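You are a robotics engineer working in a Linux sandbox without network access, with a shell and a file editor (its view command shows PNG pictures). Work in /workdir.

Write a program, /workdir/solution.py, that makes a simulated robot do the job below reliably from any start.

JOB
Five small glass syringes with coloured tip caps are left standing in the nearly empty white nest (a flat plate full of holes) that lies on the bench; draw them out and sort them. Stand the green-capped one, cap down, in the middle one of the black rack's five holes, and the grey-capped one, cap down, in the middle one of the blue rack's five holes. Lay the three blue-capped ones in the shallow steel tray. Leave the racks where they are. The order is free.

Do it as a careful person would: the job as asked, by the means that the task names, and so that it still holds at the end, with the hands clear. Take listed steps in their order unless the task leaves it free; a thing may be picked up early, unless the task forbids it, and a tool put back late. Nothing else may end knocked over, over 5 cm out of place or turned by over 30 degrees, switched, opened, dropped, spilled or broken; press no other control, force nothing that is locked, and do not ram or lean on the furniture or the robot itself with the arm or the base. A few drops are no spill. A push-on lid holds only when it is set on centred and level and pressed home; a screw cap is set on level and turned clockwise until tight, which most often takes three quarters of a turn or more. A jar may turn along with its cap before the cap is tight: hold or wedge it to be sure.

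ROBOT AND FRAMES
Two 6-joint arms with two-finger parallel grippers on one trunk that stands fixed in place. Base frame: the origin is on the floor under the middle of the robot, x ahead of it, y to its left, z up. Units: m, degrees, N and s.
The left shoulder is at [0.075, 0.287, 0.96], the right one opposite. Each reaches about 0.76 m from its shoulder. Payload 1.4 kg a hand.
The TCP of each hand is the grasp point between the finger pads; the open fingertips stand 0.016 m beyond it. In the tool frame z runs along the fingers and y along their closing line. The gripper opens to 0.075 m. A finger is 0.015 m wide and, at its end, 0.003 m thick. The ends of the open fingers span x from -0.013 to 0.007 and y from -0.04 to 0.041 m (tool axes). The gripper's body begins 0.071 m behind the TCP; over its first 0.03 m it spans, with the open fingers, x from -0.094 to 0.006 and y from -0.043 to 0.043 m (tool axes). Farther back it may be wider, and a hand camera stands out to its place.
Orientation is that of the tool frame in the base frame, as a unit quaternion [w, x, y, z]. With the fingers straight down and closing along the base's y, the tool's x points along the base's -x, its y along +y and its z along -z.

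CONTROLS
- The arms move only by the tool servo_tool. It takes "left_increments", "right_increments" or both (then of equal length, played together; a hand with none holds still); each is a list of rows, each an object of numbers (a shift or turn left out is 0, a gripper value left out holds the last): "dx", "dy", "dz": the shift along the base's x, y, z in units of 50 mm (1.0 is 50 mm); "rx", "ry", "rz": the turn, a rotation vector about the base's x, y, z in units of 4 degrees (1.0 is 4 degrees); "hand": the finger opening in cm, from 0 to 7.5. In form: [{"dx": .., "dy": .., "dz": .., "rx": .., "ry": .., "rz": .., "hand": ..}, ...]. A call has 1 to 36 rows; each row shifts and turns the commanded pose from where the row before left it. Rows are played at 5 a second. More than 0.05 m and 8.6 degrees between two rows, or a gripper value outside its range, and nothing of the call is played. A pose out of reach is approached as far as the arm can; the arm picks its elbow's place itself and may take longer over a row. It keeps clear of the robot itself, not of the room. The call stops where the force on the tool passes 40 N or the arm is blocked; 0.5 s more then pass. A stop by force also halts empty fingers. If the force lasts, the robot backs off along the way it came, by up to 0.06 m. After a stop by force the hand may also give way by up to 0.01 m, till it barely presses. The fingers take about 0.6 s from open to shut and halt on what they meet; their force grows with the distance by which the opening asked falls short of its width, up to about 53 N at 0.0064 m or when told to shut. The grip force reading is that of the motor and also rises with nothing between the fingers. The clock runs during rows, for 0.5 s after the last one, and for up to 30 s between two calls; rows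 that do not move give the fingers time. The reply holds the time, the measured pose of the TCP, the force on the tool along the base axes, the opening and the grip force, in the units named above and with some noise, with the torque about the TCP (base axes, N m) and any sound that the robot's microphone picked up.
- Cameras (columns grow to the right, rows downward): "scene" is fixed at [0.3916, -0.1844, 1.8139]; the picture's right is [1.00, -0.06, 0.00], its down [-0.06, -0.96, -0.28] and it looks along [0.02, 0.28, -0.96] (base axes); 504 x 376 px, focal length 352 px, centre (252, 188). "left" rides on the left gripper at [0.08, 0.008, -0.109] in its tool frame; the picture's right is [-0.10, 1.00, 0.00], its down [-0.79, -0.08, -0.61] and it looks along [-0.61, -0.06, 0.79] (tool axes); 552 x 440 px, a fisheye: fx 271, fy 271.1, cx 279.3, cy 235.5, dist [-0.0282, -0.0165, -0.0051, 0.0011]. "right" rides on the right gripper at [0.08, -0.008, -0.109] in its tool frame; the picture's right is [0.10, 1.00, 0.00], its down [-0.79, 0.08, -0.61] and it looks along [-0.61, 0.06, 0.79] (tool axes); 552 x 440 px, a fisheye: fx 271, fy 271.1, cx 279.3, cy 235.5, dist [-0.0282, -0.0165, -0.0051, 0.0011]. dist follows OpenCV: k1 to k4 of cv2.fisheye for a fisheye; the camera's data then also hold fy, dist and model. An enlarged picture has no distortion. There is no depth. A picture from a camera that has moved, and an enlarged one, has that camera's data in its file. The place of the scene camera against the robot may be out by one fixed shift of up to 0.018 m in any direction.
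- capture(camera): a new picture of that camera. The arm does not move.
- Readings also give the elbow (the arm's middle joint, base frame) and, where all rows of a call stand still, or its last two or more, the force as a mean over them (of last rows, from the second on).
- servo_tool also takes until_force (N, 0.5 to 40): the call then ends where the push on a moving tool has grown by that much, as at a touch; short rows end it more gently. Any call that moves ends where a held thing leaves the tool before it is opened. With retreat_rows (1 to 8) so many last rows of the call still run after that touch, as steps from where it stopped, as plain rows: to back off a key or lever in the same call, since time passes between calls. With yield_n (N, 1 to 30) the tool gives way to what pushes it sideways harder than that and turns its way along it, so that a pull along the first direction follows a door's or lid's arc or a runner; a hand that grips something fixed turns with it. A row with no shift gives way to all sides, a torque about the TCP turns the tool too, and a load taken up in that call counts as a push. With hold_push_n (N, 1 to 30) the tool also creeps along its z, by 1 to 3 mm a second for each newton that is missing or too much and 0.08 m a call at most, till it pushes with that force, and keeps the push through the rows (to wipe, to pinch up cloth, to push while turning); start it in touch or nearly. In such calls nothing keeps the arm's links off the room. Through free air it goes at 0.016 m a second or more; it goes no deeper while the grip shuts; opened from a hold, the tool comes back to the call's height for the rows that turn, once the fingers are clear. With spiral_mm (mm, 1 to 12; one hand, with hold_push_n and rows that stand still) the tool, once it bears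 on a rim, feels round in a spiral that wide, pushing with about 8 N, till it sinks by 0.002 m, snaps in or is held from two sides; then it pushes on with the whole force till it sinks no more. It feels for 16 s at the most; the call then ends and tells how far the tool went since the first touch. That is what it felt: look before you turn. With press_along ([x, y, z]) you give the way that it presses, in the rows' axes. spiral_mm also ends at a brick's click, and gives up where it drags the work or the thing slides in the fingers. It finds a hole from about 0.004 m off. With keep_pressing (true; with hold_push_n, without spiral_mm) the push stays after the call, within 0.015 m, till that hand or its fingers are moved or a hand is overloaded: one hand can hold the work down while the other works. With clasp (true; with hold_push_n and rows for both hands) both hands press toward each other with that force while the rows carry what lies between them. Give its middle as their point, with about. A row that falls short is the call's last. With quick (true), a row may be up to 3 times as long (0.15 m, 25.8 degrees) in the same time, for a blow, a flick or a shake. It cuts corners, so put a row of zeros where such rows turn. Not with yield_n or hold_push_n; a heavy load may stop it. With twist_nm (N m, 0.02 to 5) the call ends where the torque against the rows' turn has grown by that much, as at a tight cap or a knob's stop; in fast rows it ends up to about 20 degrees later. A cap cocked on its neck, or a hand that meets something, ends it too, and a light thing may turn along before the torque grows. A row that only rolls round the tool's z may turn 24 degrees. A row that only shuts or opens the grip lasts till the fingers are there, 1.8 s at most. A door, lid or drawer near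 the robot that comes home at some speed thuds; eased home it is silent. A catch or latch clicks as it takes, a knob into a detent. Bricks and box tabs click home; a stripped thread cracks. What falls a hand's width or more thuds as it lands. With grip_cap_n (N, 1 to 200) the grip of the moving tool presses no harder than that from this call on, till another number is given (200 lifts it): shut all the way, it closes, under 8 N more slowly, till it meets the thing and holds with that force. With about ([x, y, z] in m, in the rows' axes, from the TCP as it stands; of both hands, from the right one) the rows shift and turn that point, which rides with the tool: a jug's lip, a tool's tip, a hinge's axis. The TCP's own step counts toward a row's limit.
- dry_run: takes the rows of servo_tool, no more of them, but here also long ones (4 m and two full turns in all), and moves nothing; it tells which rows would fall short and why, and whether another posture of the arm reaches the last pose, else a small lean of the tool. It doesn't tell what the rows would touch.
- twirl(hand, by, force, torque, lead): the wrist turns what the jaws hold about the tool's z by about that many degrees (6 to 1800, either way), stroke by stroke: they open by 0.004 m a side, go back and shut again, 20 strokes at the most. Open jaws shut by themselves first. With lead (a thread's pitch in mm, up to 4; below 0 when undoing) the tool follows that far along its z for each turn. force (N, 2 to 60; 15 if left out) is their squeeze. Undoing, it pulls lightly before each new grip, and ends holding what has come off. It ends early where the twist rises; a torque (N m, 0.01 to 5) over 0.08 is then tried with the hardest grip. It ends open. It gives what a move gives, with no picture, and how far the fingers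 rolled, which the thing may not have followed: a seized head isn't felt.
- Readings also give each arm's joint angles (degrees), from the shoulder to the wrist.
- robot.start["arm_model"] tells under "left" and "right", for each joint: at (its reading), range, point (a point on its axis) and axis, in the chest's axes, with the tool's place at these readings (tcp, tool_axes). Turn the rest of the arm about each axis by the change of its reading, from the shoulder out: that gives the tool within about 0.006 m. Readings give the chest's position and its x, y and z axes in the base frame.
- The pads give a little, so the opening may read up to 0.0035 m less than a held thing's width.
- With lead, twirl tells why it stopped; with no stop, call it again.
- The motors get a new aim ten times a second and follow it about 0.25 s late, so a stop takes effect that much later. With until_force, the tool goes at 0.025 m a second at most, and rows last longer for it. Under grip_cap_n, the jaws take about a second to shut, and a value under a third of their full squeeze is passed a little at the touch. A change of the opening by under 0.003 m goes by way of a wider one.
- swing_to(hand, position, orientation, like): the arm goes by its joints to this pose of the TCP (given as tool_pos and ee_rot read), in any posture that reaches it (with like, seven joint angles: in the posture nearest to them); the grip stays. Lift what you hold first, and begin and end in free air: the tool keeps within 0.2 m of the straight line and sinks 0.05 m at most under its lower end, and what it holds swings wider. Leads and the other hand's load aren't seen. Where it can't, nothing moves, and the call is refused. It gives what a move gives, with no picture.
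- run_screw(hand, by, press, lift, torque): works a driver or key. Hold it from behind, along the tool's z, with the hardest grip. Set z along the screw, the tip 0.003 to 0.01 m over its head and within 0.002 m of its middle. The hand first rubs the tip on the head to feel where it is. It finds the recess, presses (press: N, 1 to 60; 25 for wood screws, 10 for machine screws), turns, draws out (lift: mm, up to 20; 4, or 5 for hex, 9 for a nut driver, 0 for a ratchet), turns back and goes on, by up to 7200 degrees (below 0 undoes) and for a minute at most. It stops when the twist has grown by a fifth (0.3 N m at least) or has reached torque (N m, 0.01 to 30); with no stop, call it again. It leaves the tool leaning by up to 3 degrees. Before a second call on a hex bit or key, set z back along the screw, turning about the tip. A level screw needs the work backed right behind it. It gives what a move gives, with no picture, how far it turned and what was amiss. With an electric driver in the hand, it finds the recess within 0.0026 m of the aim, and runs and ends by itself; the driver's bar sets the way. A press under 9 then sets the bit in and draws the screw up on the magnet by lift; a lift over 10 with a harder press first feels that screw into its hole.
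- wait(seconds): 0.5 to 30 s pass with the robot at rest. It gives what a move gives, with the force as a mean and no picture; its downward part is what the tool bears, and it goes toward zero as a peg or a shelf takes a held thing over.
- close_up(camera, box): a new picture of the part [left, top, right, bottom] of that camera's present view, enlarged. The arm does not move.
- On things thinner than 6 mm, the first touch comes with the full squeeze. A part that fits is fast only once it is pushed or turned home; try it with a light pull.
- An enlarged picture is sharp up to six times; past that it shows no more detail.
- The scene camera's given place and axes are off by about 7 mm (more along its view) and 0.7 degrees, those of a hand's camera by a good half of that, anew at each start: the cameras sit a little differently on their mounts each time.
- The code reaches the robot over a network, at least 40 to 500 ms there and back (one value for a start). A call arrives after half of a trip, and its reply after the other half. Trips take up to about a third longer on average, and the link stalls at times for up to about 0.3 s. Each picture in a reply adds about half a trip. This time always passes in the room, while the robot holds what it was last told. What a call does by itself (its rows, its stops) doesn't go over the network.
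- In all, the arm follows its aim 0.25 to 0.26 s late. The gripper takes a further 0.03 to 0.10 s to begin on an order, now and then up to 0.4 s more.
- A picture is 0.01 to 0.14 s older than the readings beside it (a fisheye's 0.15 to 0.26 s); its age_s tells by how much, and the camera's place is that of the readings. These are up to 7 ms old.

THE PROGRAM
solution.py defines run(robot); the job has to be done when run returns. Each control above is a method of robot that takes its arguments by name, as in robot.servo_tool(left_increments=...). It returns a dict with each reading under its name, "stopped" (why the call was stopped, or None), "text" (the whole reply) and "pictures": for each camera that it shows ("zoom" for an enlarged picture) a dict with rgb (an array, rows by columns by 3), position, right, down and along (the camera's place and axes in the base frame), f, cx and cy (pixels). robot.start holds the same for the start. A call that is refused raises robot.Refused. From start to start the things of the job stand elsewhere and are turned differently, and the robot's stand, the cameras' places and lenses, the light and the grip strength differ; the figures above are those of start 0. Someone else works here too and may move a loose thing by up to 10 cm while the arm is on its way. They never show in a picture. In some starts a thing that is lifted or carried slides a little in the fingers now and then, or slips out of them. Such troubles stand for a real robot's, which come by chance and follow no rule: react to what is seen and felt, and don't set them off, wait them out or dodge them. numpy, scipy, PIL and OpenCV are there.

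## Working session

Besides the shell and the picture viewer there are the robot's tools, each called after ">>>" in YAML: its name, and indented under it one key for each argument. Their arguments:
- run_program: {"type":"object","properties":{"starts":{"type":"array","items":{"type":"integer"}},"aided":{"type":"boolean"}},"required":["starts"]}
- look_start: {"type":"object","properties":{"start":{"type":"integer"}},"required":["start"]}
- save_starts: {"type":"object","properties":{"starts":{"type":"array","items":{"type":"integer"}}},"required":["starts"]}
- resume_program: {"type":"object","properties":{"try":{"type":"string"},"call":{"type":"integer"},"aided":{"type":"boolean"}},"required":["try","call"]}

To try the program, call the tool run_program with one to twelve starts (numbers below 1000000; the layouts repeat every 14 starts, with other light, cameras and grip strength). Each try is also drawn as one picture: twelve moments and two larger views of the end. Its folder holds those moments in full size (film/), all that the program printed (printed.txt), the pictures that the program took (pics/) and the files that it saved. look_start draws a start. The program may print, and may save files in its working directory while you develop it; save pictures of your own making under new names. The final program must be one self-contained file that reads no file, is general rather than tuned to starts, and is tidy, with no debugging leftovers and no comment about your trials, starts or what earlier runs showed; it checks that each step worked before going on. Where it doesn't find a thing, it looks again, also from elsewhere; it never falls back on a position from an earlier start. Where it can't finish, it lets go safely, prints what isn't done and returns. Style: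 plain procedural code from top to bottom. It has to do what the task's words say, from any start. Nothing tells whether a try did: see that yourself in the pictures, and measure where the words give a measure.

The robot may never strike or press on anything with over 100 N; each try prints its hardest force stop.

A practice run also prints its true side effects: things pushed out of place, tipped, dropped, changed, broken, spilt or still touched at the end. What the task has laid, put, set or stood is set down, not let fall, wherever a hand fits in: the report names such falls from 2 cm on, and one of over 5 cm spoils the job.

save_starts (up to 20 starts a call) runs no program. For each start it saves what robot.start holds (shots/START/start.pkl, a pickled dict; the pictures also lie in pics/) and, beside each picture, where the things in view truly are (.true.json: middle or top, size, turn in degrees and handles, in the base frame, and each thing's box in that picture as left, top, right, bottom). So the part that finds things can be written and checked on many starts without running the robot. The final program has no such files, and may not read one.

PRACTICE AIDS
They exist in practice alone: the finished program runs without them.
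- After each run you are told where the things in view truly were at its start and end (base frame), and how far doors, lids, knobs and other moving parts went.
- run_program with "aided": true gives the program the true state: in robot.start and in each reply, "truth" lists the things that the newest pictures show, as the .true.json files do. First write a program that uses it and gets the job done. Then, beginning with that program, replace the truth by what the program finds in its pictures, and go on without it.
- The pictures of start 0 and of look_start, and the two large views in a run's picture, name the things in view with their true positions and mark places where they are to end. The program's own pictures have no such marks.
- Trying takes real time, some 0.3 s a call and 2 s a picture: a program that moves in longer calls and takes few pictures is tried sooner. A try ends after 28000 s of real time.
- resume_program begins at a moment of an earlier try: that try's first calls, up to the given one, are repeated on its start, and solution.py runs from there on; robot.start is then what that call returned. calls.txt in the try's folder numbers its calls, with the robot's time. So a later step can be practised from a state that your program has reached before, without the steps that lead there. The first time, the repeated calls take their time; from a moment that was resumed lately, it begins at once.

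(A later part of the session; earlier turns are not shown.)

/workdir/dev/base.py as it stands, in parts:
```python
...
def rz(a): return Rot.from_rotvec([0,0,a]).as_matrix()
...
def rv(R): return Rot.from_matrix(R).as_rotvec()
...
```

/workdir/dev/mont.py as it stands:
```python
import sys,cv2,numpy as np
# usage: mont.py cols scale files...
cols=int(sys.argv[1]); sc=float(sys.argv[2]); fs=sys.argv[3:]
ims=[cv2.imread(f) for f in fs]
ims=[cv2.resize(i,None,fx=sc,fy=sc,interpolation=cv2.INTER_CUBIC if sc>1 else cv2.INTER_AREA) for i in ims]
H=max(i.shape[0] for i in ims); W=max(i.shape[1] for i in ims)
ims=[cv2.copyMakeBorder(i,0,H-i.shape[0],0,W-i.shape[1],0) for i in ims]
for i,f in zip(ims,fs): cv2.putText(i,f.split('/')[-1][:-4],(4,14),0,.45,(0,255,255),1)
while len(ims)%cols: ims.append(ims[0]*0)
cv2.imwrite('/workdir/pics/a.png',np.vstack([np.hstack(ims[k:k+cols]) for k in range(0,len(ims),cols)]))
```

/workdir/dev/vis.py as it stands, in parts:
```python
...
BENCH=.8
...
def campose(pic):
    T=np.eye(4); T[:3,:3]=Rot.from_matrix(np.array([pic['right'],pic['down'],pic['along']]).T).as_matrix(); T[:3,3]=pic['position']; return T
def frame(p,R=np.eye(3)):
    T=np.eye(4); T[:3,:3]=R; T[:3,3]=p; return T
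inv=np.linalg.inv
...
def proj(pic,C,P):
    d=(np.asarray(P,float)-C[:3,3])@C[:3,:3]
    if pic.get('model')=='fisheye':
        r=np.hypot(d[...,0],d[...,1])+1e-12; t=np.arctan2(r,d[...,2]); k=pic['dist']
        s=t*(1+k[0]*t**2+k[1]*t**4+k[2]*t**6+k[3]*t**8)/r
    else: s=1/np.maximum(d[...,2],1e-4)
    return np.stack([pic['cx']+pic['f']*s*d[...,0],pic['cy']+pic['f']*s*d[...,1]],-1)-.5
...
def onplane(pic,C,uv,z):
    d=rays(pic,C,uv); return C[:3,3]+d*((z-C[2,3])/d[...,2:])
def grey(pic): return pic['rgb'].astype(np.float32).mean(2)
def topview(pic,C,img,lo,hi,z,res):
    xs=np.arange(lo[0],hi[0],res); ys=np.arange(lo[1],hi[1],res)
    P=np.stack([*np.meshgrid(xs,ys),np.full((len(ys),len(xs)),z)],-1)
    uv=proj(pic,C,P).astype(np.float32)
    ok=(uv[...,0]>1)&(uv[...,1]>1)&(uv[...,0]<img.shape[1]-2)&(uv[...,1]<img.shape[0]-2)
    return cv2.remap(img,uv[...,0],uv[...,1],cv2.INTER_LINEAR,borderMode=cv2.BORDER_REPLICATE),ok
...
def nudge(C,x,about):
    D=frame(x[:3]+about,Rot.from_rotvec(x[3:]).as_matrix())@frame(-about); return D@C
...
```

View /workdir/pics/a.png

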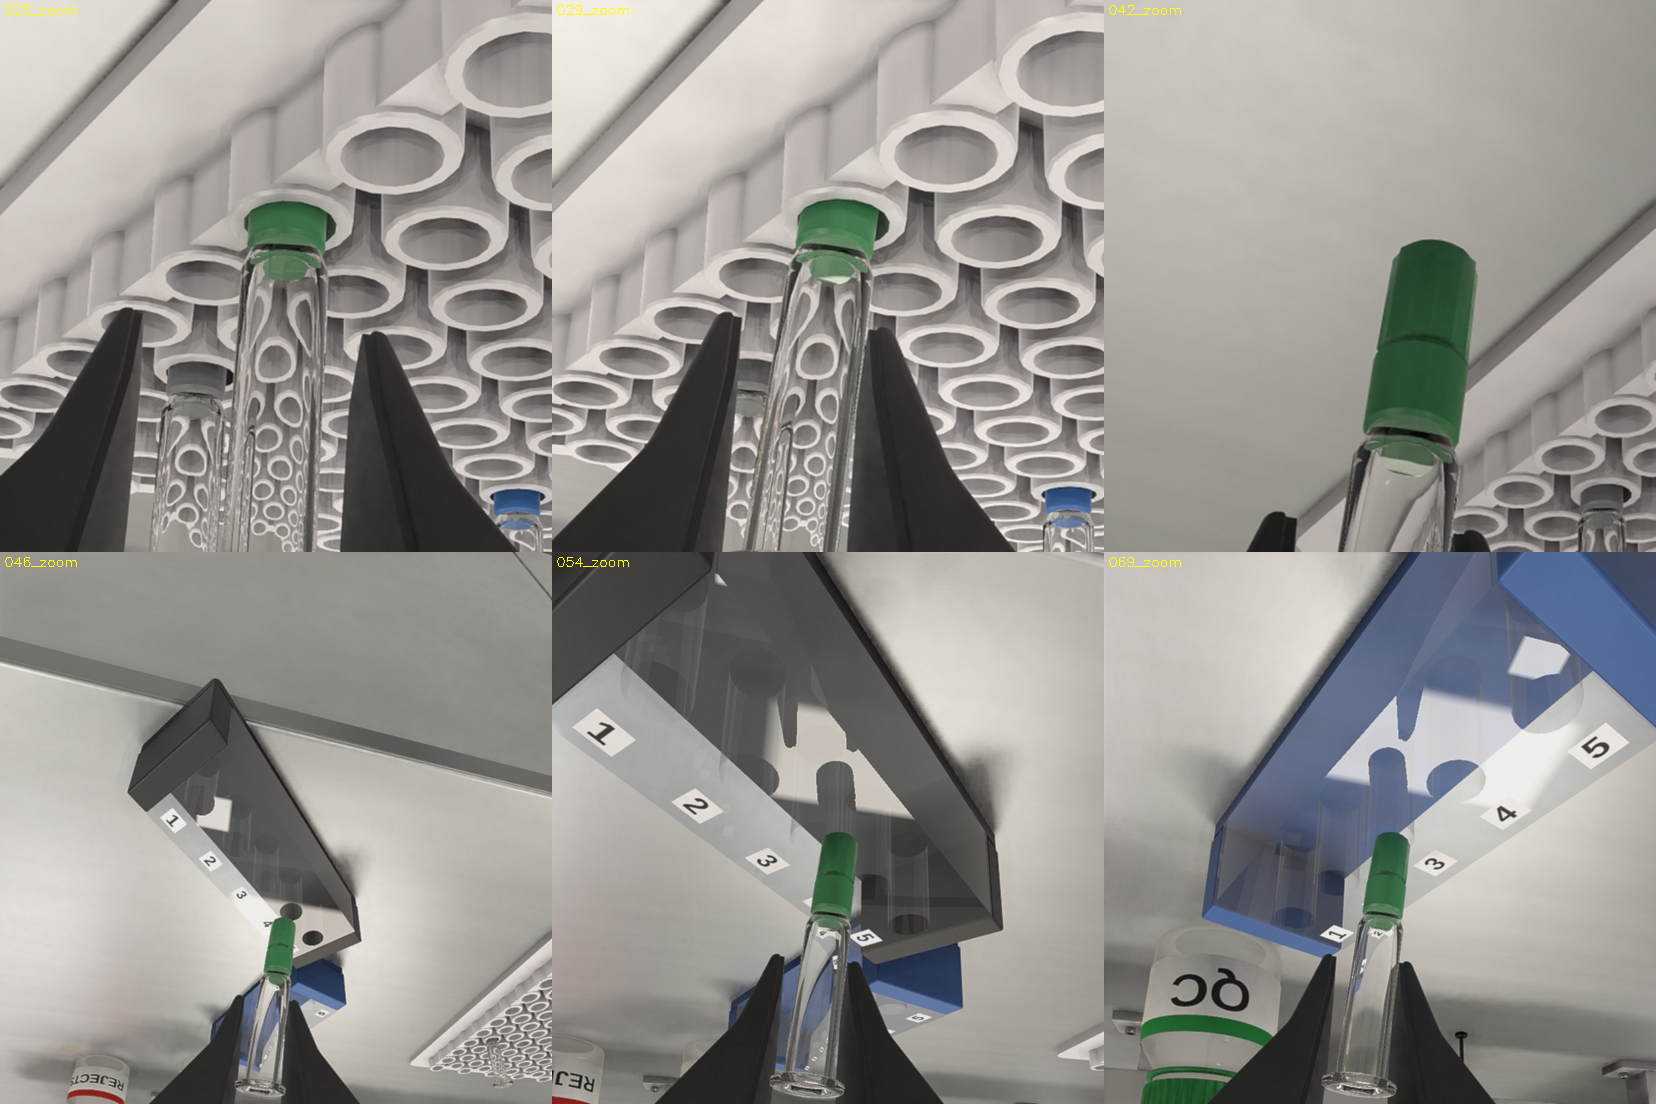

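```bash
cd /workdir
cat > dev/rack.py <<'EOF'
def rack_boxes(g):
    L,W,H,X,B=g['L'],g['W'],g['H'],g['X'],g['B']
    return [((-L,-W,0),(-X,W,H)),((X,-W,0),(L,W,H)),((-L,-W,0),(L,W,B))]
G=dict(L=.07,W=.024,H=.035,X=.058,B=.005,r=.0008)
def hits(boxes,o,P):
    d=P-o; out=np.zeros(len(P),bool)
    for lo,hi in boxes:
        a=(np.array(lo)+[0,0,BENCH]-o)/d; b=(np.array(hi)+[0,0,BENCH]-o)/d
        out|=np.minimum(a,b).max(1)<np.maximum(a,b).min(1)
    return out
def rack_outline(eye,g=G,step=.002,keep=None):
    """points on the outline seen from eye, and the outward direction there"""
    boxes=rack_boxes(g); Ps=[];Ns=[];Ts=[]; r=g['r']
    for lo,hi in boxes:
        lo=np.array(lo)+[0,0,BENCH]+r; hi=np.array(hi)+[0,0,BENCH]-r
        for k in range(3):
            i,j=(k+1)%3,(k+2)%3
            for si in (-1,1):
                for sj in (-1,1):
                    a=lo.copy(); a[i]=(lo,hi)[si>0][i]; a[j]=(lo,hi)[sj>0][j]
                    n=max(1,int((G['L']*2 if hi[k]-lo[k]>.1 else round(hi[k]-lo[k],2))/step)) 
                    P=np.tile(a,(n,1)); P[:,k]=lo[k]+(hi[k]-lo[k])*(np.arange(n)+.5)/n
                    T=np.zeros((n,3)); T[:,k]=1
                    N=np.cross(T,P-eye); N/=np.linalg.norm(N,axis=1,keepdims=True)
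                    N*=np.sign(N[:,i]*si+N[:,j]*sj)[:,None]
                    Ps.append(P+N*r); Ns.append(N); Ts.append(T)
    P,N,T=map(np.concatenate,(Ps,Ns,Ts))
    if keep is None: keep=~hits(boxes,eye,P+N*.0003)&~hits(boxes,eye,P+N*.002)
    return P[keep],N[keep],T[keep],keep
def edge_search(pic,C,img,P,N,reach):
    uv=proj(pic,C,P); n=proj(pic,C,P+N*.001)-uv; mm=np.linalg.norm(n,axis=1); n/=mm[:,None]
    return uv,n,mm
def normals(pic,C,P,N,T):
    uv=proj(pic,C,P); t=proj(pic,C,P+T*.001)-uv; o=proj(pic,C,P+N*.001)-uv
    n=t[:,::-1]*[1,-1]; n/=np.linalg.norm(n,axis=1,keepdims=True)+1e-9; s=(n*o).sum(1)
    return uv,n*np.sign(s)[:,None],abs(s)
def find_edges(img,uv,n,reach,least=.04):
    s=np.arange(-reach-1,reach+1.01,.5); pts=uv[:,None]+s[:,None]*n[:,None]
    v=ndimage.map_coordinates(img,[pts[...,1],pts[...,0]],order=1,cval=np.nan)
    g=(v[:,2:]-v[:,:-2]); s=s[1:-1]; ok=np.isfinite(g).all(1); g=np.nan_to_num(g)
    k=(g*np.exp(-.5*(s/reach)**2))[:,1:-1].argmax(1)+1; i=np.arange(len(g))
    a,b,c=g[i,k-1],g[i,k],g[i,k+1]; off=s[k]+.5*np.clip((c-a)/(2*(2*b-a-c)+1e-9),-1,1)
    return uv+off[:,None]*n, ok&(b>least)&(b>=a)&(b>=c), ok
def logred(pic,s=1.): return cv2.GaussianBlur(np.log(pic['rgb'][...,0].astype(np.float32)+15),(0,0),s)
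def fit_rack(pic,C,g=G,reaches=(30,20,12,8,5,3,3)):
    img=logred(pic)
    for reach in reaches:
        P,N,T,keep=rack_outline(C[:3,3],g); uv,n,mm=normals(pic,C,P,N,T)
        e,ok,inside=find_edges(img,uv,n,reach); c=np.array([0,0,BENCH+.03])
        f=lambda x:((proj(pic,nudge(C,x,c),P[ok])-e[ok])*n[ok]).sum(1)
        x=least_squares(f,np.zeros(6),loss='cauchy',f_scale=max(.7,reach/6),x_scale=[.001]*3+[.01]*3).x
        r=f(x); C=nudge(C,x,c)
    return C,r,ok,inside,(keep,e,n)
def draw(pic,C,P,col=(0,0,255),im=None,k=2):
    if im is None: im=cv2.resize(pic['rgb'][...,::-1],None,fx=k,fy=k,interpolation=cv2.INTER_CUBIC)
    for u in proj(pic,C,P): cv2.circle(im,tuple(int(x) for x in np.clip((u+.5)*k-.5,-9,9999)),1,col,-1)
    return im
EOF
cat > dev/t2.py <<'EOF'
for f in ('base','vis','rack'): exec(open(f'/workdir/dev/{f}.py').read())
RK={'k':frame([.424,-.262,0],rz(np.radians(46))),'b':frame([.577,-.23,0],rz(np.radians(156)))}
views=[]
for run in ('006','008'):
    D=pickle.load(open(f'/workdir/runs/{run}_start0/log.pkl','rb'))['pics']
    for k,d in enumerate(D):
        p=np.array(d['r']['right_tool_pos'])
        if d['h']!='right' or p[1]>-.2 or d['box'] is None: continue
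        w='k' if p[0]<.48 else 'b'; C=campose(d['pic'])
        C[:3,:3]=rz(np.arctan2(p[1]+.3,p[0]-.06)-np.radians(30))@Rot.from_rotvec(np.radians([-2.1,.7,1.1])).as_matrix()@rz(-np.arctan2(p[1]+.3,p[0]-.06)+np.radians(30))@C[:3,:3]; C[:3,3]+=[.003,0,0]
        C0=inv(RK[w])@C
        C,r,ok,inside,_=fit_rack(d['pic'],C0); Ct=RK[w]@C; Cr=campose(d['pic'])
        print(run,k,w,ok.sum(),inside.sum(),np.median(abs(r)).round(2),((Ct-Cr)[:3,3]*1000).round(1),np.degrees(rv(Ct[:3,:3]@Cr[:3,:3].T)).round(2))
        views.append([d['pic'],C,w])
# geometry
keys=['H','X','B','r','W']
g=dict(G)
for it in range(3):
    obs=[]
    for v in views:
        v[1],r,ok,inside,(keep,e,n)=fit_rack(v[0],v[1],g,(6,4,3)); obs.append((keep,e,n,ok))
    def f(x):
        gg=dict(g,**{k:g[k]+x[i] for i,k in enumerate(keys)}); out=[]
        for i,(v,(keep,e,n,ok)) in enumerate(zip(views,obs)):
            C=nudge(v[1],x[len(keys)+6*i:][:6],np.array([0,0,.83])); P=rack_outline(C[:3,3],gg,keep=keep)[0]
            out.append(((proj(v[0],C,P[ok])-e[ok])*n[ok]).sum(1))
        return np.concatenate(out)
    x=least_squares(f,np.zeros(len(keys)+6*len(views)),loss='cauchy',f_scale=.7,x_scale=.001,max_nfev=8).x
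    g=dict(g,**{k:g[k]+x[i] for i,k in enumerate(keys)}); print({k:round(float(v)*1000,2) for k,v in g.items()},np.median(abs(f(x))))
pickle.dump((views,g),open('/workdir/dev/rv.pkl','wb'))
for i in (3,5):
    pic,C,w=views[i]; cv2.imwrite(f'/workdir/pics/t{i}.png',draw(pic,C,rack_outline(C[:3,3],g)[0]))
EOF
python3 dev/t2.py; python3 dev/mont.py 2 .8 pics/t3.png pics/t5.png
```

```text
006 10 k 194 236 0.16 [ 9.9 -3.9  0.1] [0.59 2.   2.13]
006 12 k 110 177 0.18 [-6.9 -6.  -0.4] [-1.36 -1.24  2.38]
006 14 b 198 235 0.11 [7.3 6.3 0. ] [-2.38  1.31  0.47]
006 16 b 101 105 0.07 [ 9.8 -0.2  4.2] [-0.9   2.59  1.15]
008 17 k 195 246 0.15 [10.  -6.2 -1.1] [1.19 1.63 2.23]
008 19 k 163 174 0.11 [6.3 2.7 2.4] [-1.73  1.37  1.33]
008 21 k 109 207 0.14 [  -7.9  -77.4 -110.4] [ 18.52 -24.58  15.83]
008 23 b 210 246 0.1 [ 8.9  5.8 -0.2] [-1.76  1.57  0.65]
008 25 b 159 173 0.07 [ 8.  -1.7  2.9] [-0.37  2.09  1.11]
008 27 b 106 126 0.1 [ 2.4  5.5 -3.9] [-1.77 -0.11  0.03]Traceback (most recent call last):
  File "/workdir/dev/t2.py", line 28, in <module>
    x=least_squares(f,np.zeros(len(keys)+6*len(views)),loss='cauchy',f_scale=.7,x_scale=.001,max_nfev=8).x
      ~~~~~~~~~~~~~^^^^^^^^^^^^^^^^^^^^^^^^^^^^^^^^^^^^^^^^^^^^^^^^^^^^^^^^^^^^^^^^^^^^^^^^^^^^^^^^^^^^^
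    return func(*args, **kwargs)
    result = trf(vector_fun.fun, vector_fun.jac, x0, f0, J0, lb, ub, ftol, xtol,
                 gtol, max_nfev, x_scale, loss_function, tr_solver,
                 tr_options.copy(), verbose, callback=callback_wrapped)
    return trf_no_bounds(
        fun, jac, x0, f0, J0, ftol, xtol, gtol, max_nfev, x_scale,
        loss_function, tr_solver, tr_options, verbose, callback=callback)
    f_new = fun(x_new)
    self._update_fun()
    ~~~~~~~~~~~~~~~~^^
    self.f = self.fun_wrapped(xp_copy(self.x))
             ~~~~~~~~~~~~~~~~^^^^^^^^^^^^^^^^^
    return np.atleast_1d(self.fun(x))
                         ~~~~~~~~^^^
    return self.f(x, *self.args, **self.kwargs)
           ~~~~~~^^^^^^^^^^^^^^^^^^^^^^^^^^^^^^
  File "/workdir/dev/t2.py", line 25, in f
    C=nudge(v[1],x[len(keys)+6*i:][:6],np.array([0,0,.83])); P=rack_outline(C[:3,3],gg,keep=keep)[0]
                                                               ~~~~~~~~~~~~^^^^^^^^^^^^^^^^^^^^^^
  File "<string>", line 29, in rack_outline
IndexError: boolean index did not match indexed array along axis 0; size of axis is 684 but size of corresponding boolean axis is 744
[ WARN:0@0.014] global loadsave.cpp:275 findDecoder imread_('pics/t3.png'): can't open/read file: check file path/integrity
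Traceback (most recent call last):
  File "/workdir/dev/mont.py", line 5, in <module>
    ims=[cv2.resize(i,None,fx=sc,fy=sc,interpolation=cv2.INTER_CUBIC if sc>1 else cv2.INTER_AREA) for i in ims]
         ~~~~~~~~~~^^^^^^^^^^^^^^^^^^^^^^^^^^^^^^^^^^^^^^^^^^^^^^^^^^^^^^^^^^^^^^^^^^^^^^^^^^^^^^
cv2.error: OpenCV(4.12.0) /io/opencv/modules/imgproc/src/resize.cpp:4208: error: (-215:Assertion failed) !ssize.empty() in function 'resize'
```

View /workdir/pics/a.png

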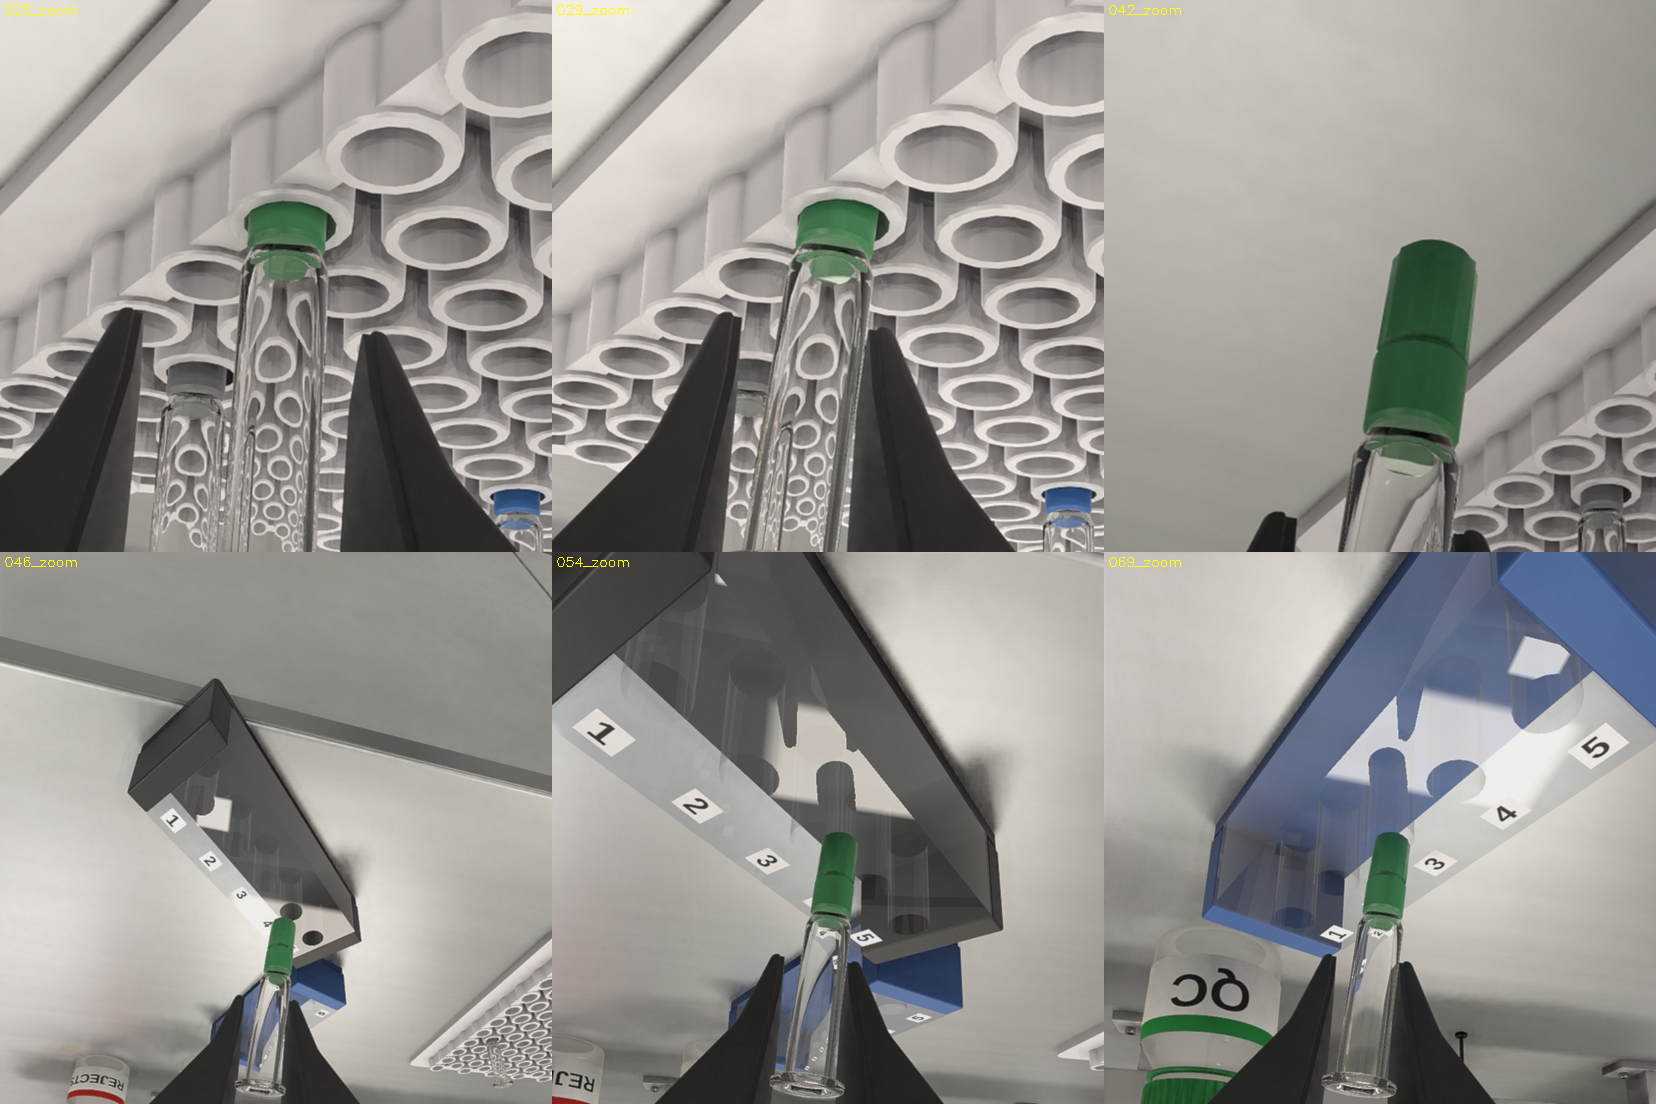

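```bash
cd /workdir; sed -i "s/n=max(1,int((G\['L'\]\*2 if hi\[k\]-lo\[k\]>.1 else round(hi\[k\]-lo\[k\],2))\/step)) /n=NN[b][k]/; s/^    for lo,hi in boxes:\n        lo=np/XX/" dev/rack.py; python3 - <<'EOF'
s=open('/workdir/dev/rack.py').read()
s=s.replace("    for lo,hi in boxes:\n        lo=np.array(lo)","    NN=[(6,22,16),(6,22,16),(64,22,2)]\n    for b,(lo,hi) in enumerate(boxes):\n        lo=np.array(lo)")
open('/workdir/dev/rack.py','w').write(s)
s=open('/workdir/dev/t2.py').read()
s=s.replace("        views.append(","        if d['box'][1]==20: views.append(").replace("for i in (3,5)","for i in (0,1)")
open('/workdir/dev/t2.py','w').write(s)
EOF
rm pics/a.png; python3 dev/t2.py | tail -3; python3 dev/mont.py 2 .8 pics/t0.png pics/t1.png
```

```text
{'L': 70.0, 'W': 23.69, 'H': 36.22, 'X': 60.01, 'B': 6.64, 'r': -0.52} 0.6789467304158494
{'L': 70.0, 'W': 23.77, 'H': 36.24, 'X': 59.6, 'B': 6.85, 'r': 0.25} 0.37769844013397036
{'L': 70.0, 'W': 23.86, 'H': 36.47, 'X': 59.42, 'B': 7.07, 'r': 0.72} 0.17950851162622844
```

View /workdir/pics/a.png

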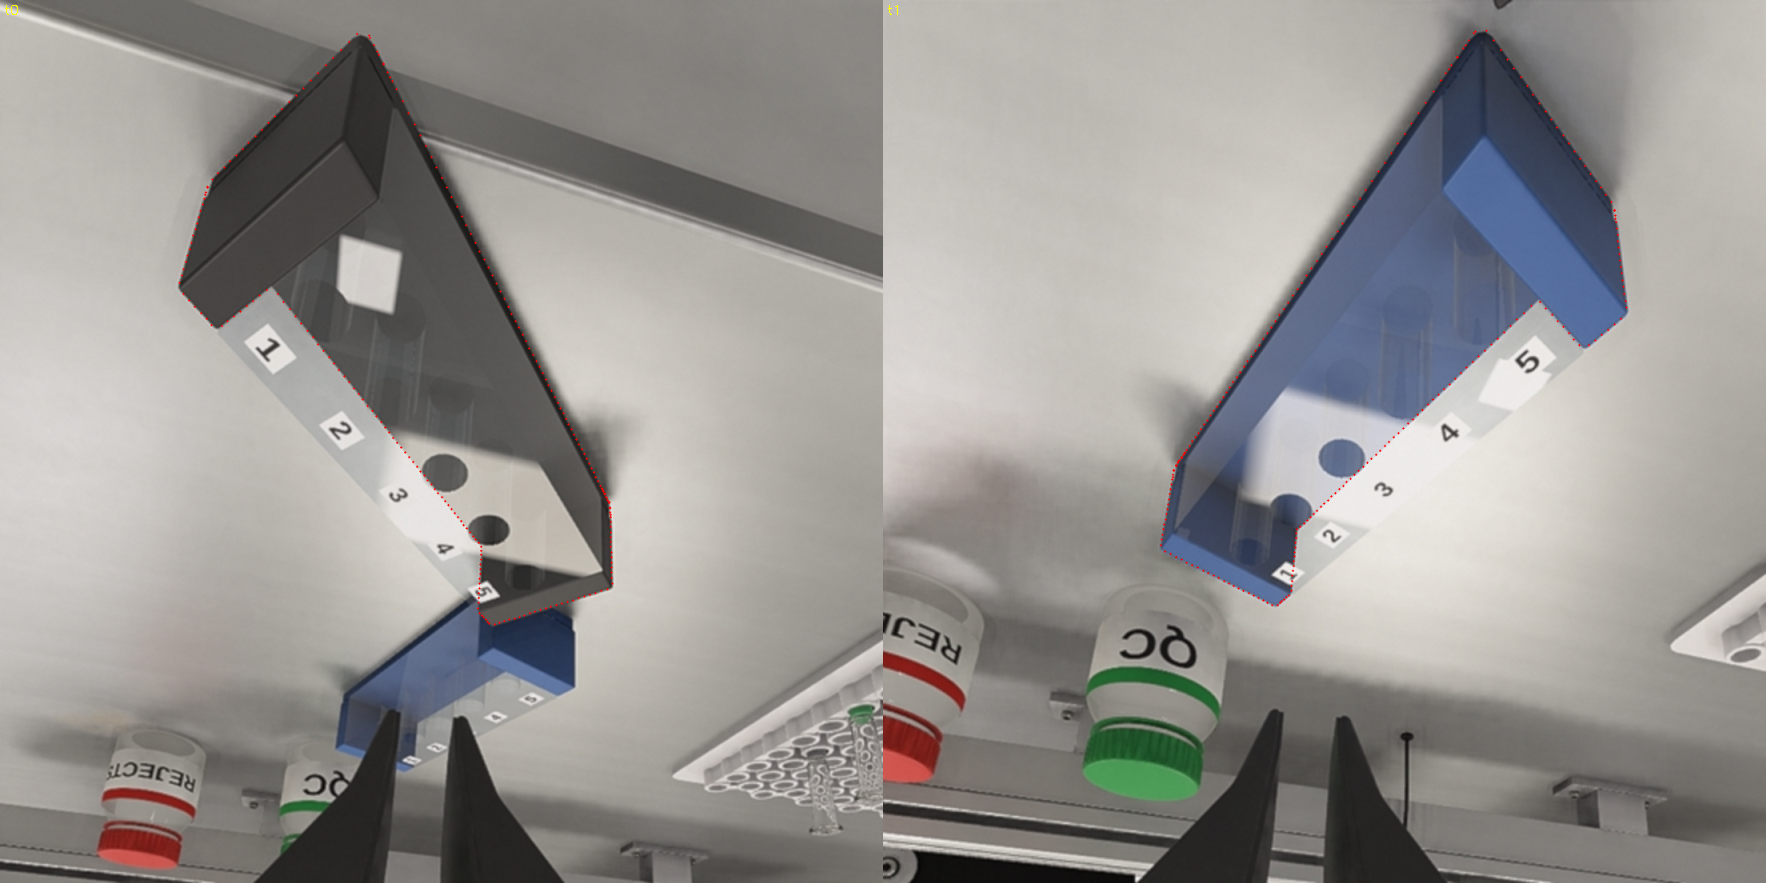

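```bash
cd /workdir; cat > dev/t3.py <<'EOF'
for f in ('base','vis','rack'): exec(open(f'/workdir/dev/{f}.py').read())
views,g=pickle.load(open('/workdir/dev/rv.pkl','rb'))
rows=[]
for pic,C,w in [views[i] for i in (0,1,2,4)]:
    rows.append(topview(pic,C,pic['rgb'][...,::-1].copy(),(-.075,-.03),(.075,.03),.8+g['H']-.001,.0002)[0][::-1])
a=np.vstack([np.hstack(rows[:2]),np.hstack(rows[2:])])
def crop(f,x,y,s=62): return cv2.resize(np.clip(cv2.imread(f)[y-s:y+s+1,x-s:x+s+1]*1.5,0,255).astype(np.uint8),(375,375),interpolation=cv2.INTER_CUBIC)
p='/workdir/runs/008_start0/pics/'
b=np.hstack([crop(p+'054_zoom.png',440,320),crop(p+'069_zoom.png',125,315),crop('/workdir/runs/006_start0/pics/020_zoom.png',225,70),crop('/workdir/runs/006_start0/pics/030_zoom.png',430,140)])
cv2.imwrite('/workdir/pics/a.png',np.vstack([a[:,:1500],b]))
EOF
python3 dev/t3.py
```

```text
(no output)
```

View /workdir/pics/a.png

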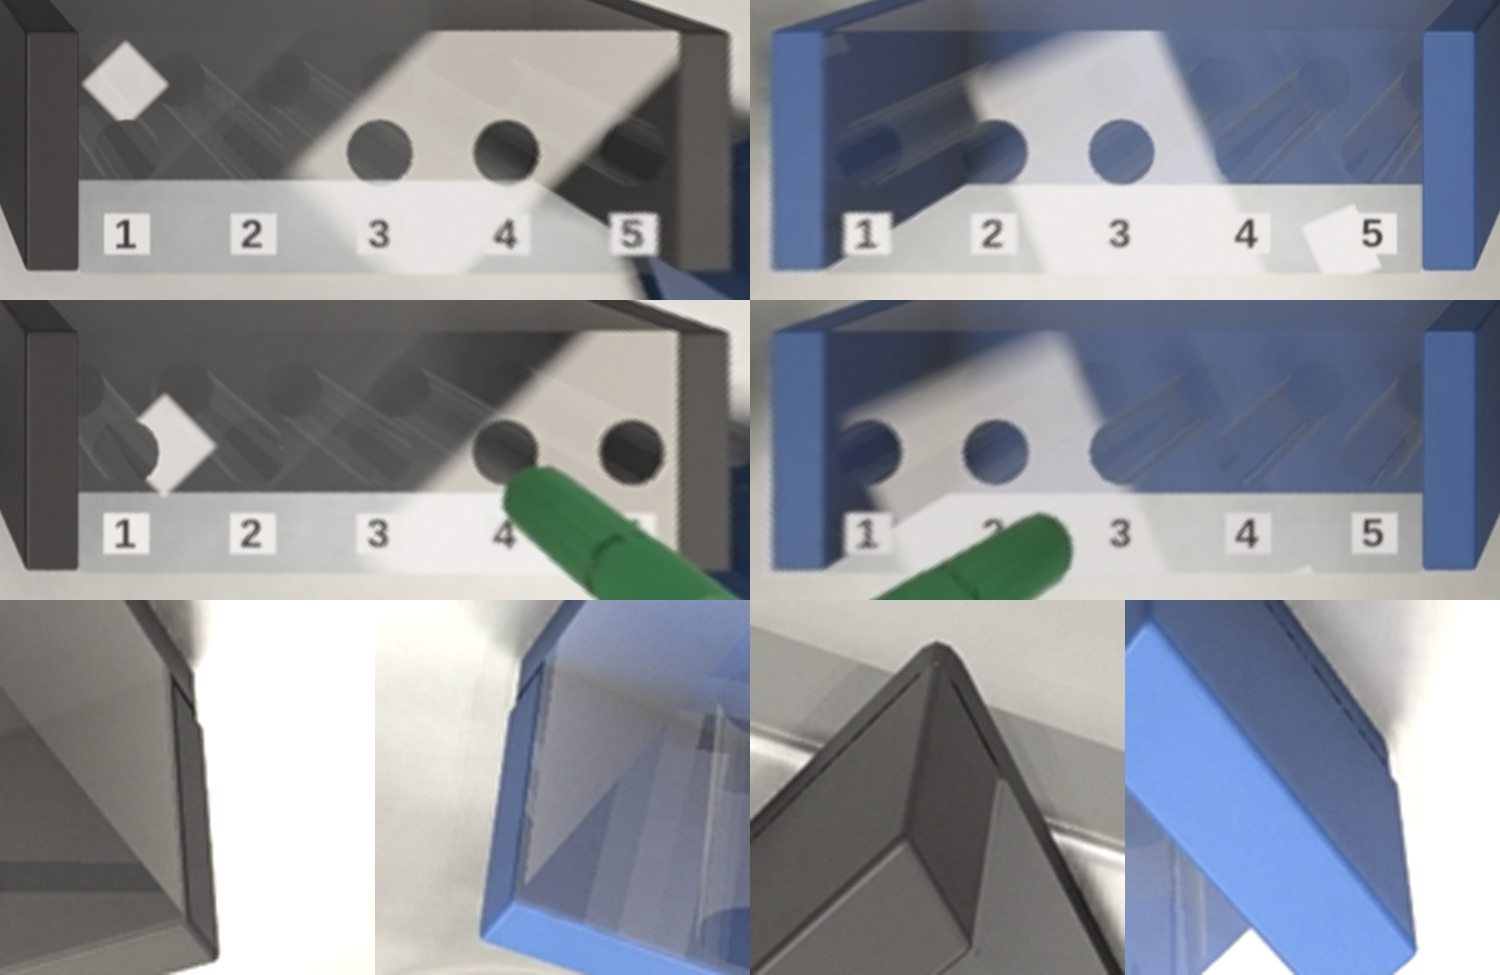

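```bash
cd /workdir
cat > dev/t4.py <<'EOF'
for f in ('base','vis','rack'): exec(open(f'/workdir/dev/{f}.py').read())
views,g=pickle.load(open('/workdir/dev/rv.pkl','rb'))
res=.0001
# average digit crops, centred by label
out=[]
for k in range(5):
    cs=[]
    for vi,(pic,C,w) in enumerate(views):
        x0=(k-2)*.0252+.0006*(w=='k')-.0008*(w=='b')
        t,ok=topview(pic,C,grey(pic),(x0-.008,-.0167-.008),(x0+.008-1e-6,-.0167+.008-1e-6),.8+g['H']-.001,res)
        d=np.linalg.norm(C[:3,3]-[x0,-.0167,.835])
        if ok.all(): cs.append((d,t[::-1]))
    cs.sort(key=lambda c:c[0])
    out.append(np.vstack([cv2.resize(c[1],None,fx=2,fy=2,interpolation=cv2.INTER_CUBIC) for c in cs[:2]]))
im=np.hstack(out).clip(0,255).astype(np.uint8); im=cv2.cvtColor(im,cv2.COLOR_GRAY2BGR)
for x in range(0,im.shape[1],20): im[::4,x]=(0,0,255) if x%320==160 else (255,150,0)
for y in range(0,im.shape[0],20): im[y,::4]=(0,0,255) if y%320==160 else (255,150,0)
cv2.imwrite('/workdir/pics/a.png',im)
EOF
python3 dev/t4.py
```

```text
(no output)
```

View /workdir/pics/a.png

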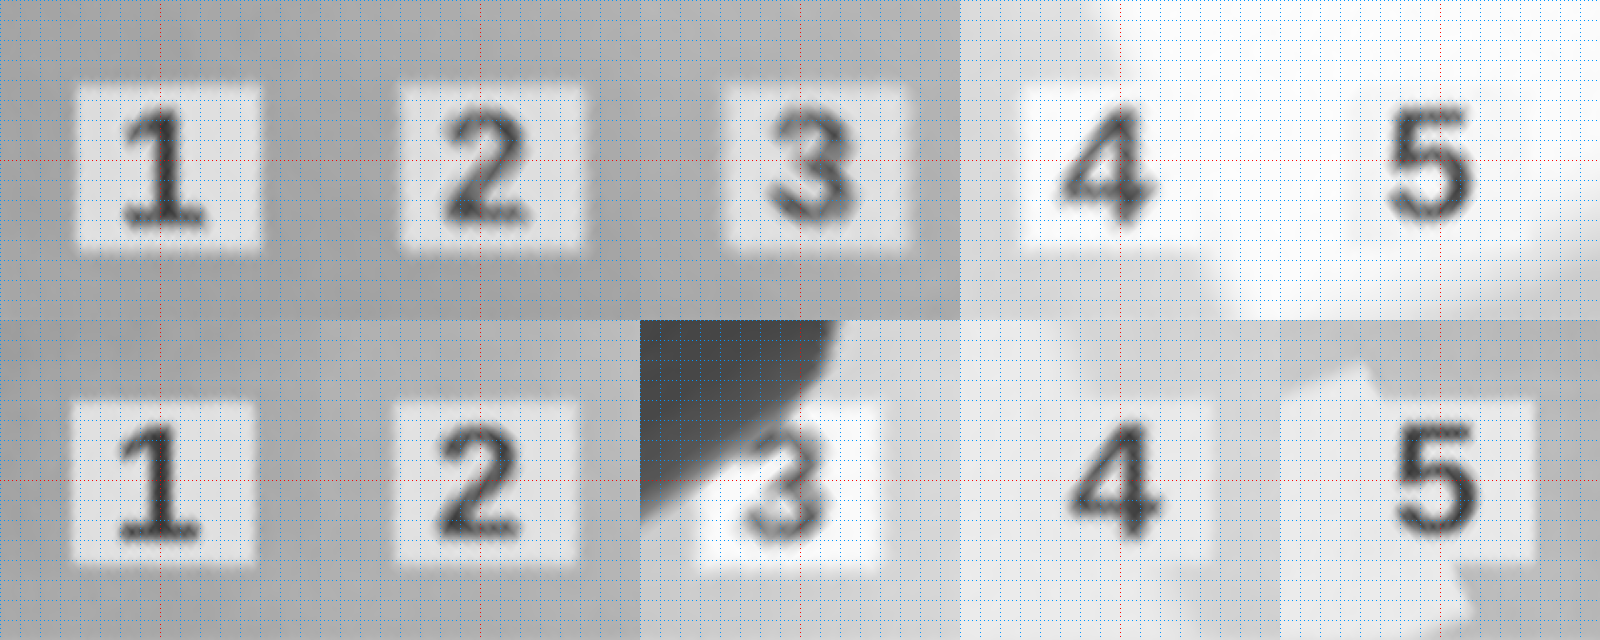

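```bash
cd /workdir; cat > dev/rack.py <<'EOF'
G=dict(L=.07,W=.024,H=.035,X=.06,B=.005,r=.0008,S=.001,ly=-.0165,lz=.035,lp=.025,lx=0.,BW=.024,BL=.07)
STROKES=[
 [(-1.8,1.5),(-.1,2.55),(-.1,-2.4),(-1.8,-2.4),(1.5,-2.4)],
 [(-2,1.7),(-1.3,2.5),(-.2,2.65),(.8,2.2),(1,1.2),(.2,.1),(-1.3,-1),(-2,-2.25),(1.3,-2.25)],
 [(-1.85,2.1),(-.35,2.7),(1.1,2),(1,.9),(-.45,.2),(1.2,-.5),(1.3,-1.6),(-.25,-2.35),(-1.95,-1.4)],
 [(.7,-2.35),(.7,2.55),(-2,-1.1),(1.65,-1.1)],
 [(1,2.5),(-1.6,2.5),(-1.8,.3),(-.2,.7),(1,-.1),(1.1,-1.3),(-.3,-2.2),(-1.9,-1.4)]]
def glyph(k):
    im=np.full((370,370),255,np.uint8)
    cv2.polylines(im,[np.int32(np.array(STROKES[k])*50+184.5)],False,0,50)
    return cv2.GaussianBlur(cv2.resize(im,(37,37),interpolation=cv2.INTER_AREA).astype(np.float32),(0,0),1.3)
GLYPHS=[glyph(k) for k in range(5)]
def labels(g): return np.array([[(k-2)*g['lp']+g['lx'],g['ly'],BENCH+g['lz']] for k in range(5)])
def find_digits(pic,C,g=G,span=12):
    img=grey(pic); out=[]; res=.0002
    for k,p in enumerate(labels(g)):
        half=(18+span)*res
        t,ok=topview(pic,C,img,p[:2]-half,p[:2]+half+res/2,p[2],res)
        if not ok[span:-span,span:-span].all(): continue
        s=cv2.matchTemplate(t,GLYPHS[k],cv2.TM_CCOEFF_NORMED); v,u=np.unravel_index(s[1:-1,1:-1].argmax(),(2*span-1,)*2); v+=1;u+=1
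        du=(s[v,u+1]-s[v,u-1])/(2*(2*s[v,u]-s[v,u+1]-s[v,u-1])+1e-9); dv=(s[v+1,u]-s[v-1,u])/(2*(2*s[v,u]-s[v+1,u]-s[v-1,u])+1e-9)
        out.append((k,proj(pic,C,p+np.array([u+np.clip(du,-1,1)-span,v+np.clip(dv,-1,1)-span,0])*res),s[v,u]))
    return out
def rack_boxes(g):
    L,W,H,X,B=g['L'],g['W'],g['H'],g['X'],g['B']
    return [((-L,-W,B-.002),(-X,W,H)),((X,-W,B-.002),(L,W,H)),((-g['BL'],-g['BW'],-g['S']),(g['BL'],g['BW'],B))]
def hits(boxes,o,P):
    d=P-o; out=np.zeros(len(P),bool)
    for lo,hi in boxes:
        a=(np.array(lo)+[0,0,BENCH]-o)/d; b=(np.array(hi)+[0,0,BENCH]-o)/d
        out|=np.minimum(a,b).max(1)<np.maximum(a,b).min(1)
    return out
def rack_outline(eye,g=G,keep=None):
    boxes=rack_boxes(g); Ps=[];Ns=[];Ts=[]; r=g['r']
    NN=[(4,22,14),(4,22,14),(64,22,0)]
    for b,(lo,hi) in enumerate(boxes):
        lo=np.array(lo)+[0,0,BENCH]+r; hi=np.array(hi)+[0,0,BENCH]-r
        for k in range(3):
            i,j=(k+1)%3,(k+2)%3; n=NN[b][k]
            for si in (-1,1):
                for sj in (-1,1):
                    a=lo.copy(); a[i]=(lo,hi)[si>0][i]; a[j]=(lo,hi)[sj>0][j]
                    P=np.tile(a,(n,1)); P[:,k]=lo[k]+(hi[k]-lo[k])*(np.arange(n)+1)/(n+1)
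                    T=np.zeros((n,3)); T[:,k]=1
                    N=np.cross(T,P-eye); N/=np.linalg.norm(N,axis=1,keepdims=True)
                    N*=np.sign(N[:,i]*si+N[:,j]*sj)[:,None]
                    Ps.append(P+N*r); Ns.append(N); Ts.append(T)
    P,N,T=map(np.concatenate,(Ps,Ns,Ts))
    if keep is None: keep=~hits(boxes,eye,P+N*.0003)&~hits(boxes,eye,P+N*.002)
    return P[keep],N[keep],T[keep],keep
def normals(pic,C,P,N,T):
    uv=proj(pic,C,P); t=proj(pic,C,P+T*.001)-uv; o=proj(pic,C,P+N*.001)-uv
    n=t[:,::-1]*[1,-1]; n/=np.linalg.norm(n,axis=1,keepdims=True)+1e-9; s=(n*o).sum(1)
    return uv,n*np.sign(s)[:,None],abs(s)
def find_edges(img,uv,n,reach,least=.04):
    s=np.arange(-reach-1,reach+1.01,.5); pts=uv[:,None]+s[:,None]*n[:,None]
    v=ndimage.map_coordinates(img,[pts[...,1],pts[...,0]],order=1,cval=np.nan)
    g=(v[:,2:]-v[:,:-2]); s=s[1:-1]; ok=np.isfinite(g).all(1); g=np.nan_to_num(g)
    k=(g*np.exp(-.5*(s/reach)**2))[:,1:-1].argmax(1)+1; i=np.arange(len(g))
    for _ in range(2): k=np.clip(k+(g[i,k+1]>g[i,k])-(g[i,k-1]>g[i,k]).astype(int),1,len(s)-2)
    a,b,c=g[i,k-1],g[i,k],g[i,k+1]; off=s[k]+.5*np.clip((c-a)/(2*(2*b-a-c)+1e-9),-1,1)
    return uv+off[:,None]*n, ok&(b>least)&(b>=a)&(b>=c), ok
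def logred(pic,s=.8): return cv2.GaussianBlur(np.sqrt(pic['rgb'][...,0].astype(np.float32))*.2,(0,0),s)
def fit_rack(pic,C,g=G,reaches=(30,20,12,8,5,3,3)):
    img=logred(pic)
    for reach in reaches:
        P,N,T,keep=rack_outline(C[:3,3],g); uv,n,mm=normals(pic,C,P,N,T)
        e,ok,inside=find_edges(img,uv,n,reach); c=np.array([0,0,BENCH+.03])
        w=np.where(P[:,2]<BENCH+.002,.3,1.)
        dg=[d for d in find_digits(pic,C,g) if d[2]>.75] if reach<10 else []
        LP=labels(g)[[d[0] for d in dg]]; LU=np.array([d[1] for d in dg]).reshape(-1,2)
        def f(x):
            D=nudge(C,x,c)
            return np.r_[((proj(pic,D,P[ok])-e[ok])*n[ok]).sum(1)*w[ok],np.tile((proj(pic,D,LP)-LU).ravel(),6)]
        x=least_squares(f,np.zeros(6),loss='cauchy',f_scale=max(.7,reach/6),x_scale=[.001]*3+[.01]*3).x
        r=f(x); C=nudge(C,x,c)
    return C,r,ok,inside,(keep,e,n,w,dg)
def draw(pic,C,P,col=(0,0,255),im=None,k=2):
    if im is None: im=cv2.resize(pic['rgb'][...,::-1],None,fx=k,fy=k,interpolation=cv2.INTER_CUBIC)
    for u in proj(pic,C,P): cv2.circle(im,tuple(int(x) for x in np.clip((u+.5)*k-.5,-9,9999)),1,col,-1)
    return im
EOF
cat > dev/t5.py <<'EOF'
for f in ('base','vis','rack'): exec(open(f'/workdir/dev/{f}.py').read())
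views,_=pickle.load(open('/workdir/dev/rv.pkl','rb'))
keys=['H','X','B','r','W','S','ly','lz','lx','BW','BL','L']
g=dict(G)
for it in range(4):
    obs=[]
    for v in views:
        v[1],r,ok,inside,(keep,e,n,w,dg)=fit_rack(v[0],v[1],g,(6,4,3)); obs.append((keep,e,n,ok,w,dg))
    def f(x):
        gg=dict(g,**{k:g[k]+x[i] for i,k in enumerate(keys)}); out=[]
        for i,(v,(keep,e,n,ok,w,dg)) in enumerate(zip(views,obs)):
            C=nudge(v[1],x[len(keys)+6*i:][:6],np.array([0,0,.83])); P=rack_outline(C[:3,3],gg,keep=keep)[0]
            out.append(((proj(v[0],C,P[ok])-e[ok])*n[ok]).sum(1)*w[ok])
            for k,u,s in dg: out.append(np.tile(proj(v[0],C,labels(gg)[k])-u,6))
        out.append([(gg['H']-.035)*1e4]*30)
        return np.concatenate(out)
    x=least_squares(f,np.zeros(len(keys)+6*len(views)),loss='cauchy',f_scale=.7,x_scale=.001,max_nfev=12).x
    g=dict(g,**{k:g[k]+x[i] for i,k in enumerate(keys)}); print({k:round(float(v)*1000,2) for k,v in g.items()},np.median(abs(f(x))))
for v in views:
    v[1],r,ok,inside,(keep,e,n,w,dg)=fit_rack(v[0],v[1],g,(4,3))
    print([(k+1,((onplane(v[0],v[1],u,BENCH+g['lz'])-labels(g)[k])[:2]*1000).round(2).tolist(),round(float(s),2)) for k,u,s in find_digits(v[0],v[1],g)])
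rows=[]
for pic,C,w in [views[i] for i in (0,1,2,4)]:
    t=topview(pic,C,pic['rgb'][...,::-1].copy(),(-.075,-.03),(.075,.03),.8+g['lz'],.0002)[0]
    for k in range(5): cv2.circle(t,(375+125*(k-2),150),36,(0,0,255),1)
    rows.append(t[::-1])
cv2.imwrite('/workdir/pics/a.png',np.vstack([np.hstack(rows[:2]),np.hstack(rows[2:])]))
EOF
python3 dev/t5.py
```

```text
{'L': 69.77, 'W': 23.77, 'H': 35.0, 'X': 59.24, 'B': 5.58, 'r': 0.58, 'S': 0.61, 'ly': -16.03, 'lz': 35.37, 'lp': 25.0, 'lx': 0.05, 'BW': 23.9, 'BL': 69.88} 0.23697832788171627
{'L': 69.93, 'W': 23.9, 'H': 35.0, 'X': 59.1, 'B': 5.49, 'r': 1.32, 'S': 0.95, 'ly': -16.02, 'lz': 35.09, 'lp': 25.0, 'lx': 0.04, 'BW': 24.07, 'BL': 69.99} 0.14058764630188386
{'L': 69.93, 'W': 23.9, 'H': 35.0, 'X': 59.1, 'B': 5.49, 'r': -7.15, 'S': -10.64, 'ly': -19.15, 'lz': 33.42, 'lp': 25.0, 'lx': 0.31, 'BW': 22.97, 'BL': 71.27} 1.1085648384239262
{'L': 69.44, 'W': 22.92, 'H': 35.0, 'X': 58.49, 'B': 5.98, 'r': -7.31, 'S': -11.61, 'ly': -19.16, 'lz': 34.02, 'lp': 25.0, 'lx': -0.0, 'BW': 22.85, 'BL': 71.41} 0.6881908455052619
[(1, [0.06, 0.01], 0.97), (2, [0.05, -0.12], 0.96), (3, [0.01, -0.11], 0.96), (4, [-0.17, -0.02], 0.96), (5, [-0.02, -0.09], 0.94)]
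[(1, [-0.13, 0.04], 0.95), (2, [-0.01, -0.07], 0.96), (3, [-0.09, -0.09], 0.95), (4, [-0.21, 0.03], 0.96), (5, [0.0, -0.04], 0.97)]
[(1, [-0.03, 0.02], 0.97), (2, [0.0, -0.12], 0.96), (3, [-0.02, -0.13], 0.96), (4, [-0.29, -0.25], 0.58), (5, [-2.4, -2.05], 0.23)]
[(1, [-0.18, -0.07], 0.92), (2, [0.04, -0.03], 0.87), (3, [0.37, 0.13], 0.9), (4, [1.4, 0.76], 0.26), (5, [2.07, 0.48], 0.4)]
[(1, [0.12, 0.04], 0.94), (2, [0.2, -0.27], 0.26), (3, [0.03, -0.11], 0.95), (4, [-0.09, 0.0], 0.96), (5, [0.11, -0.13], 0.96)]
[(1, [1.35, -2.29], 0.28), (2, [-0.52, -1.65], 0.14), (3, [-2.4, -2.16], 0.59), (4, [-1.76, -1.72], 0.95), (5, [-0.77, -1.48], 0.96)]
```

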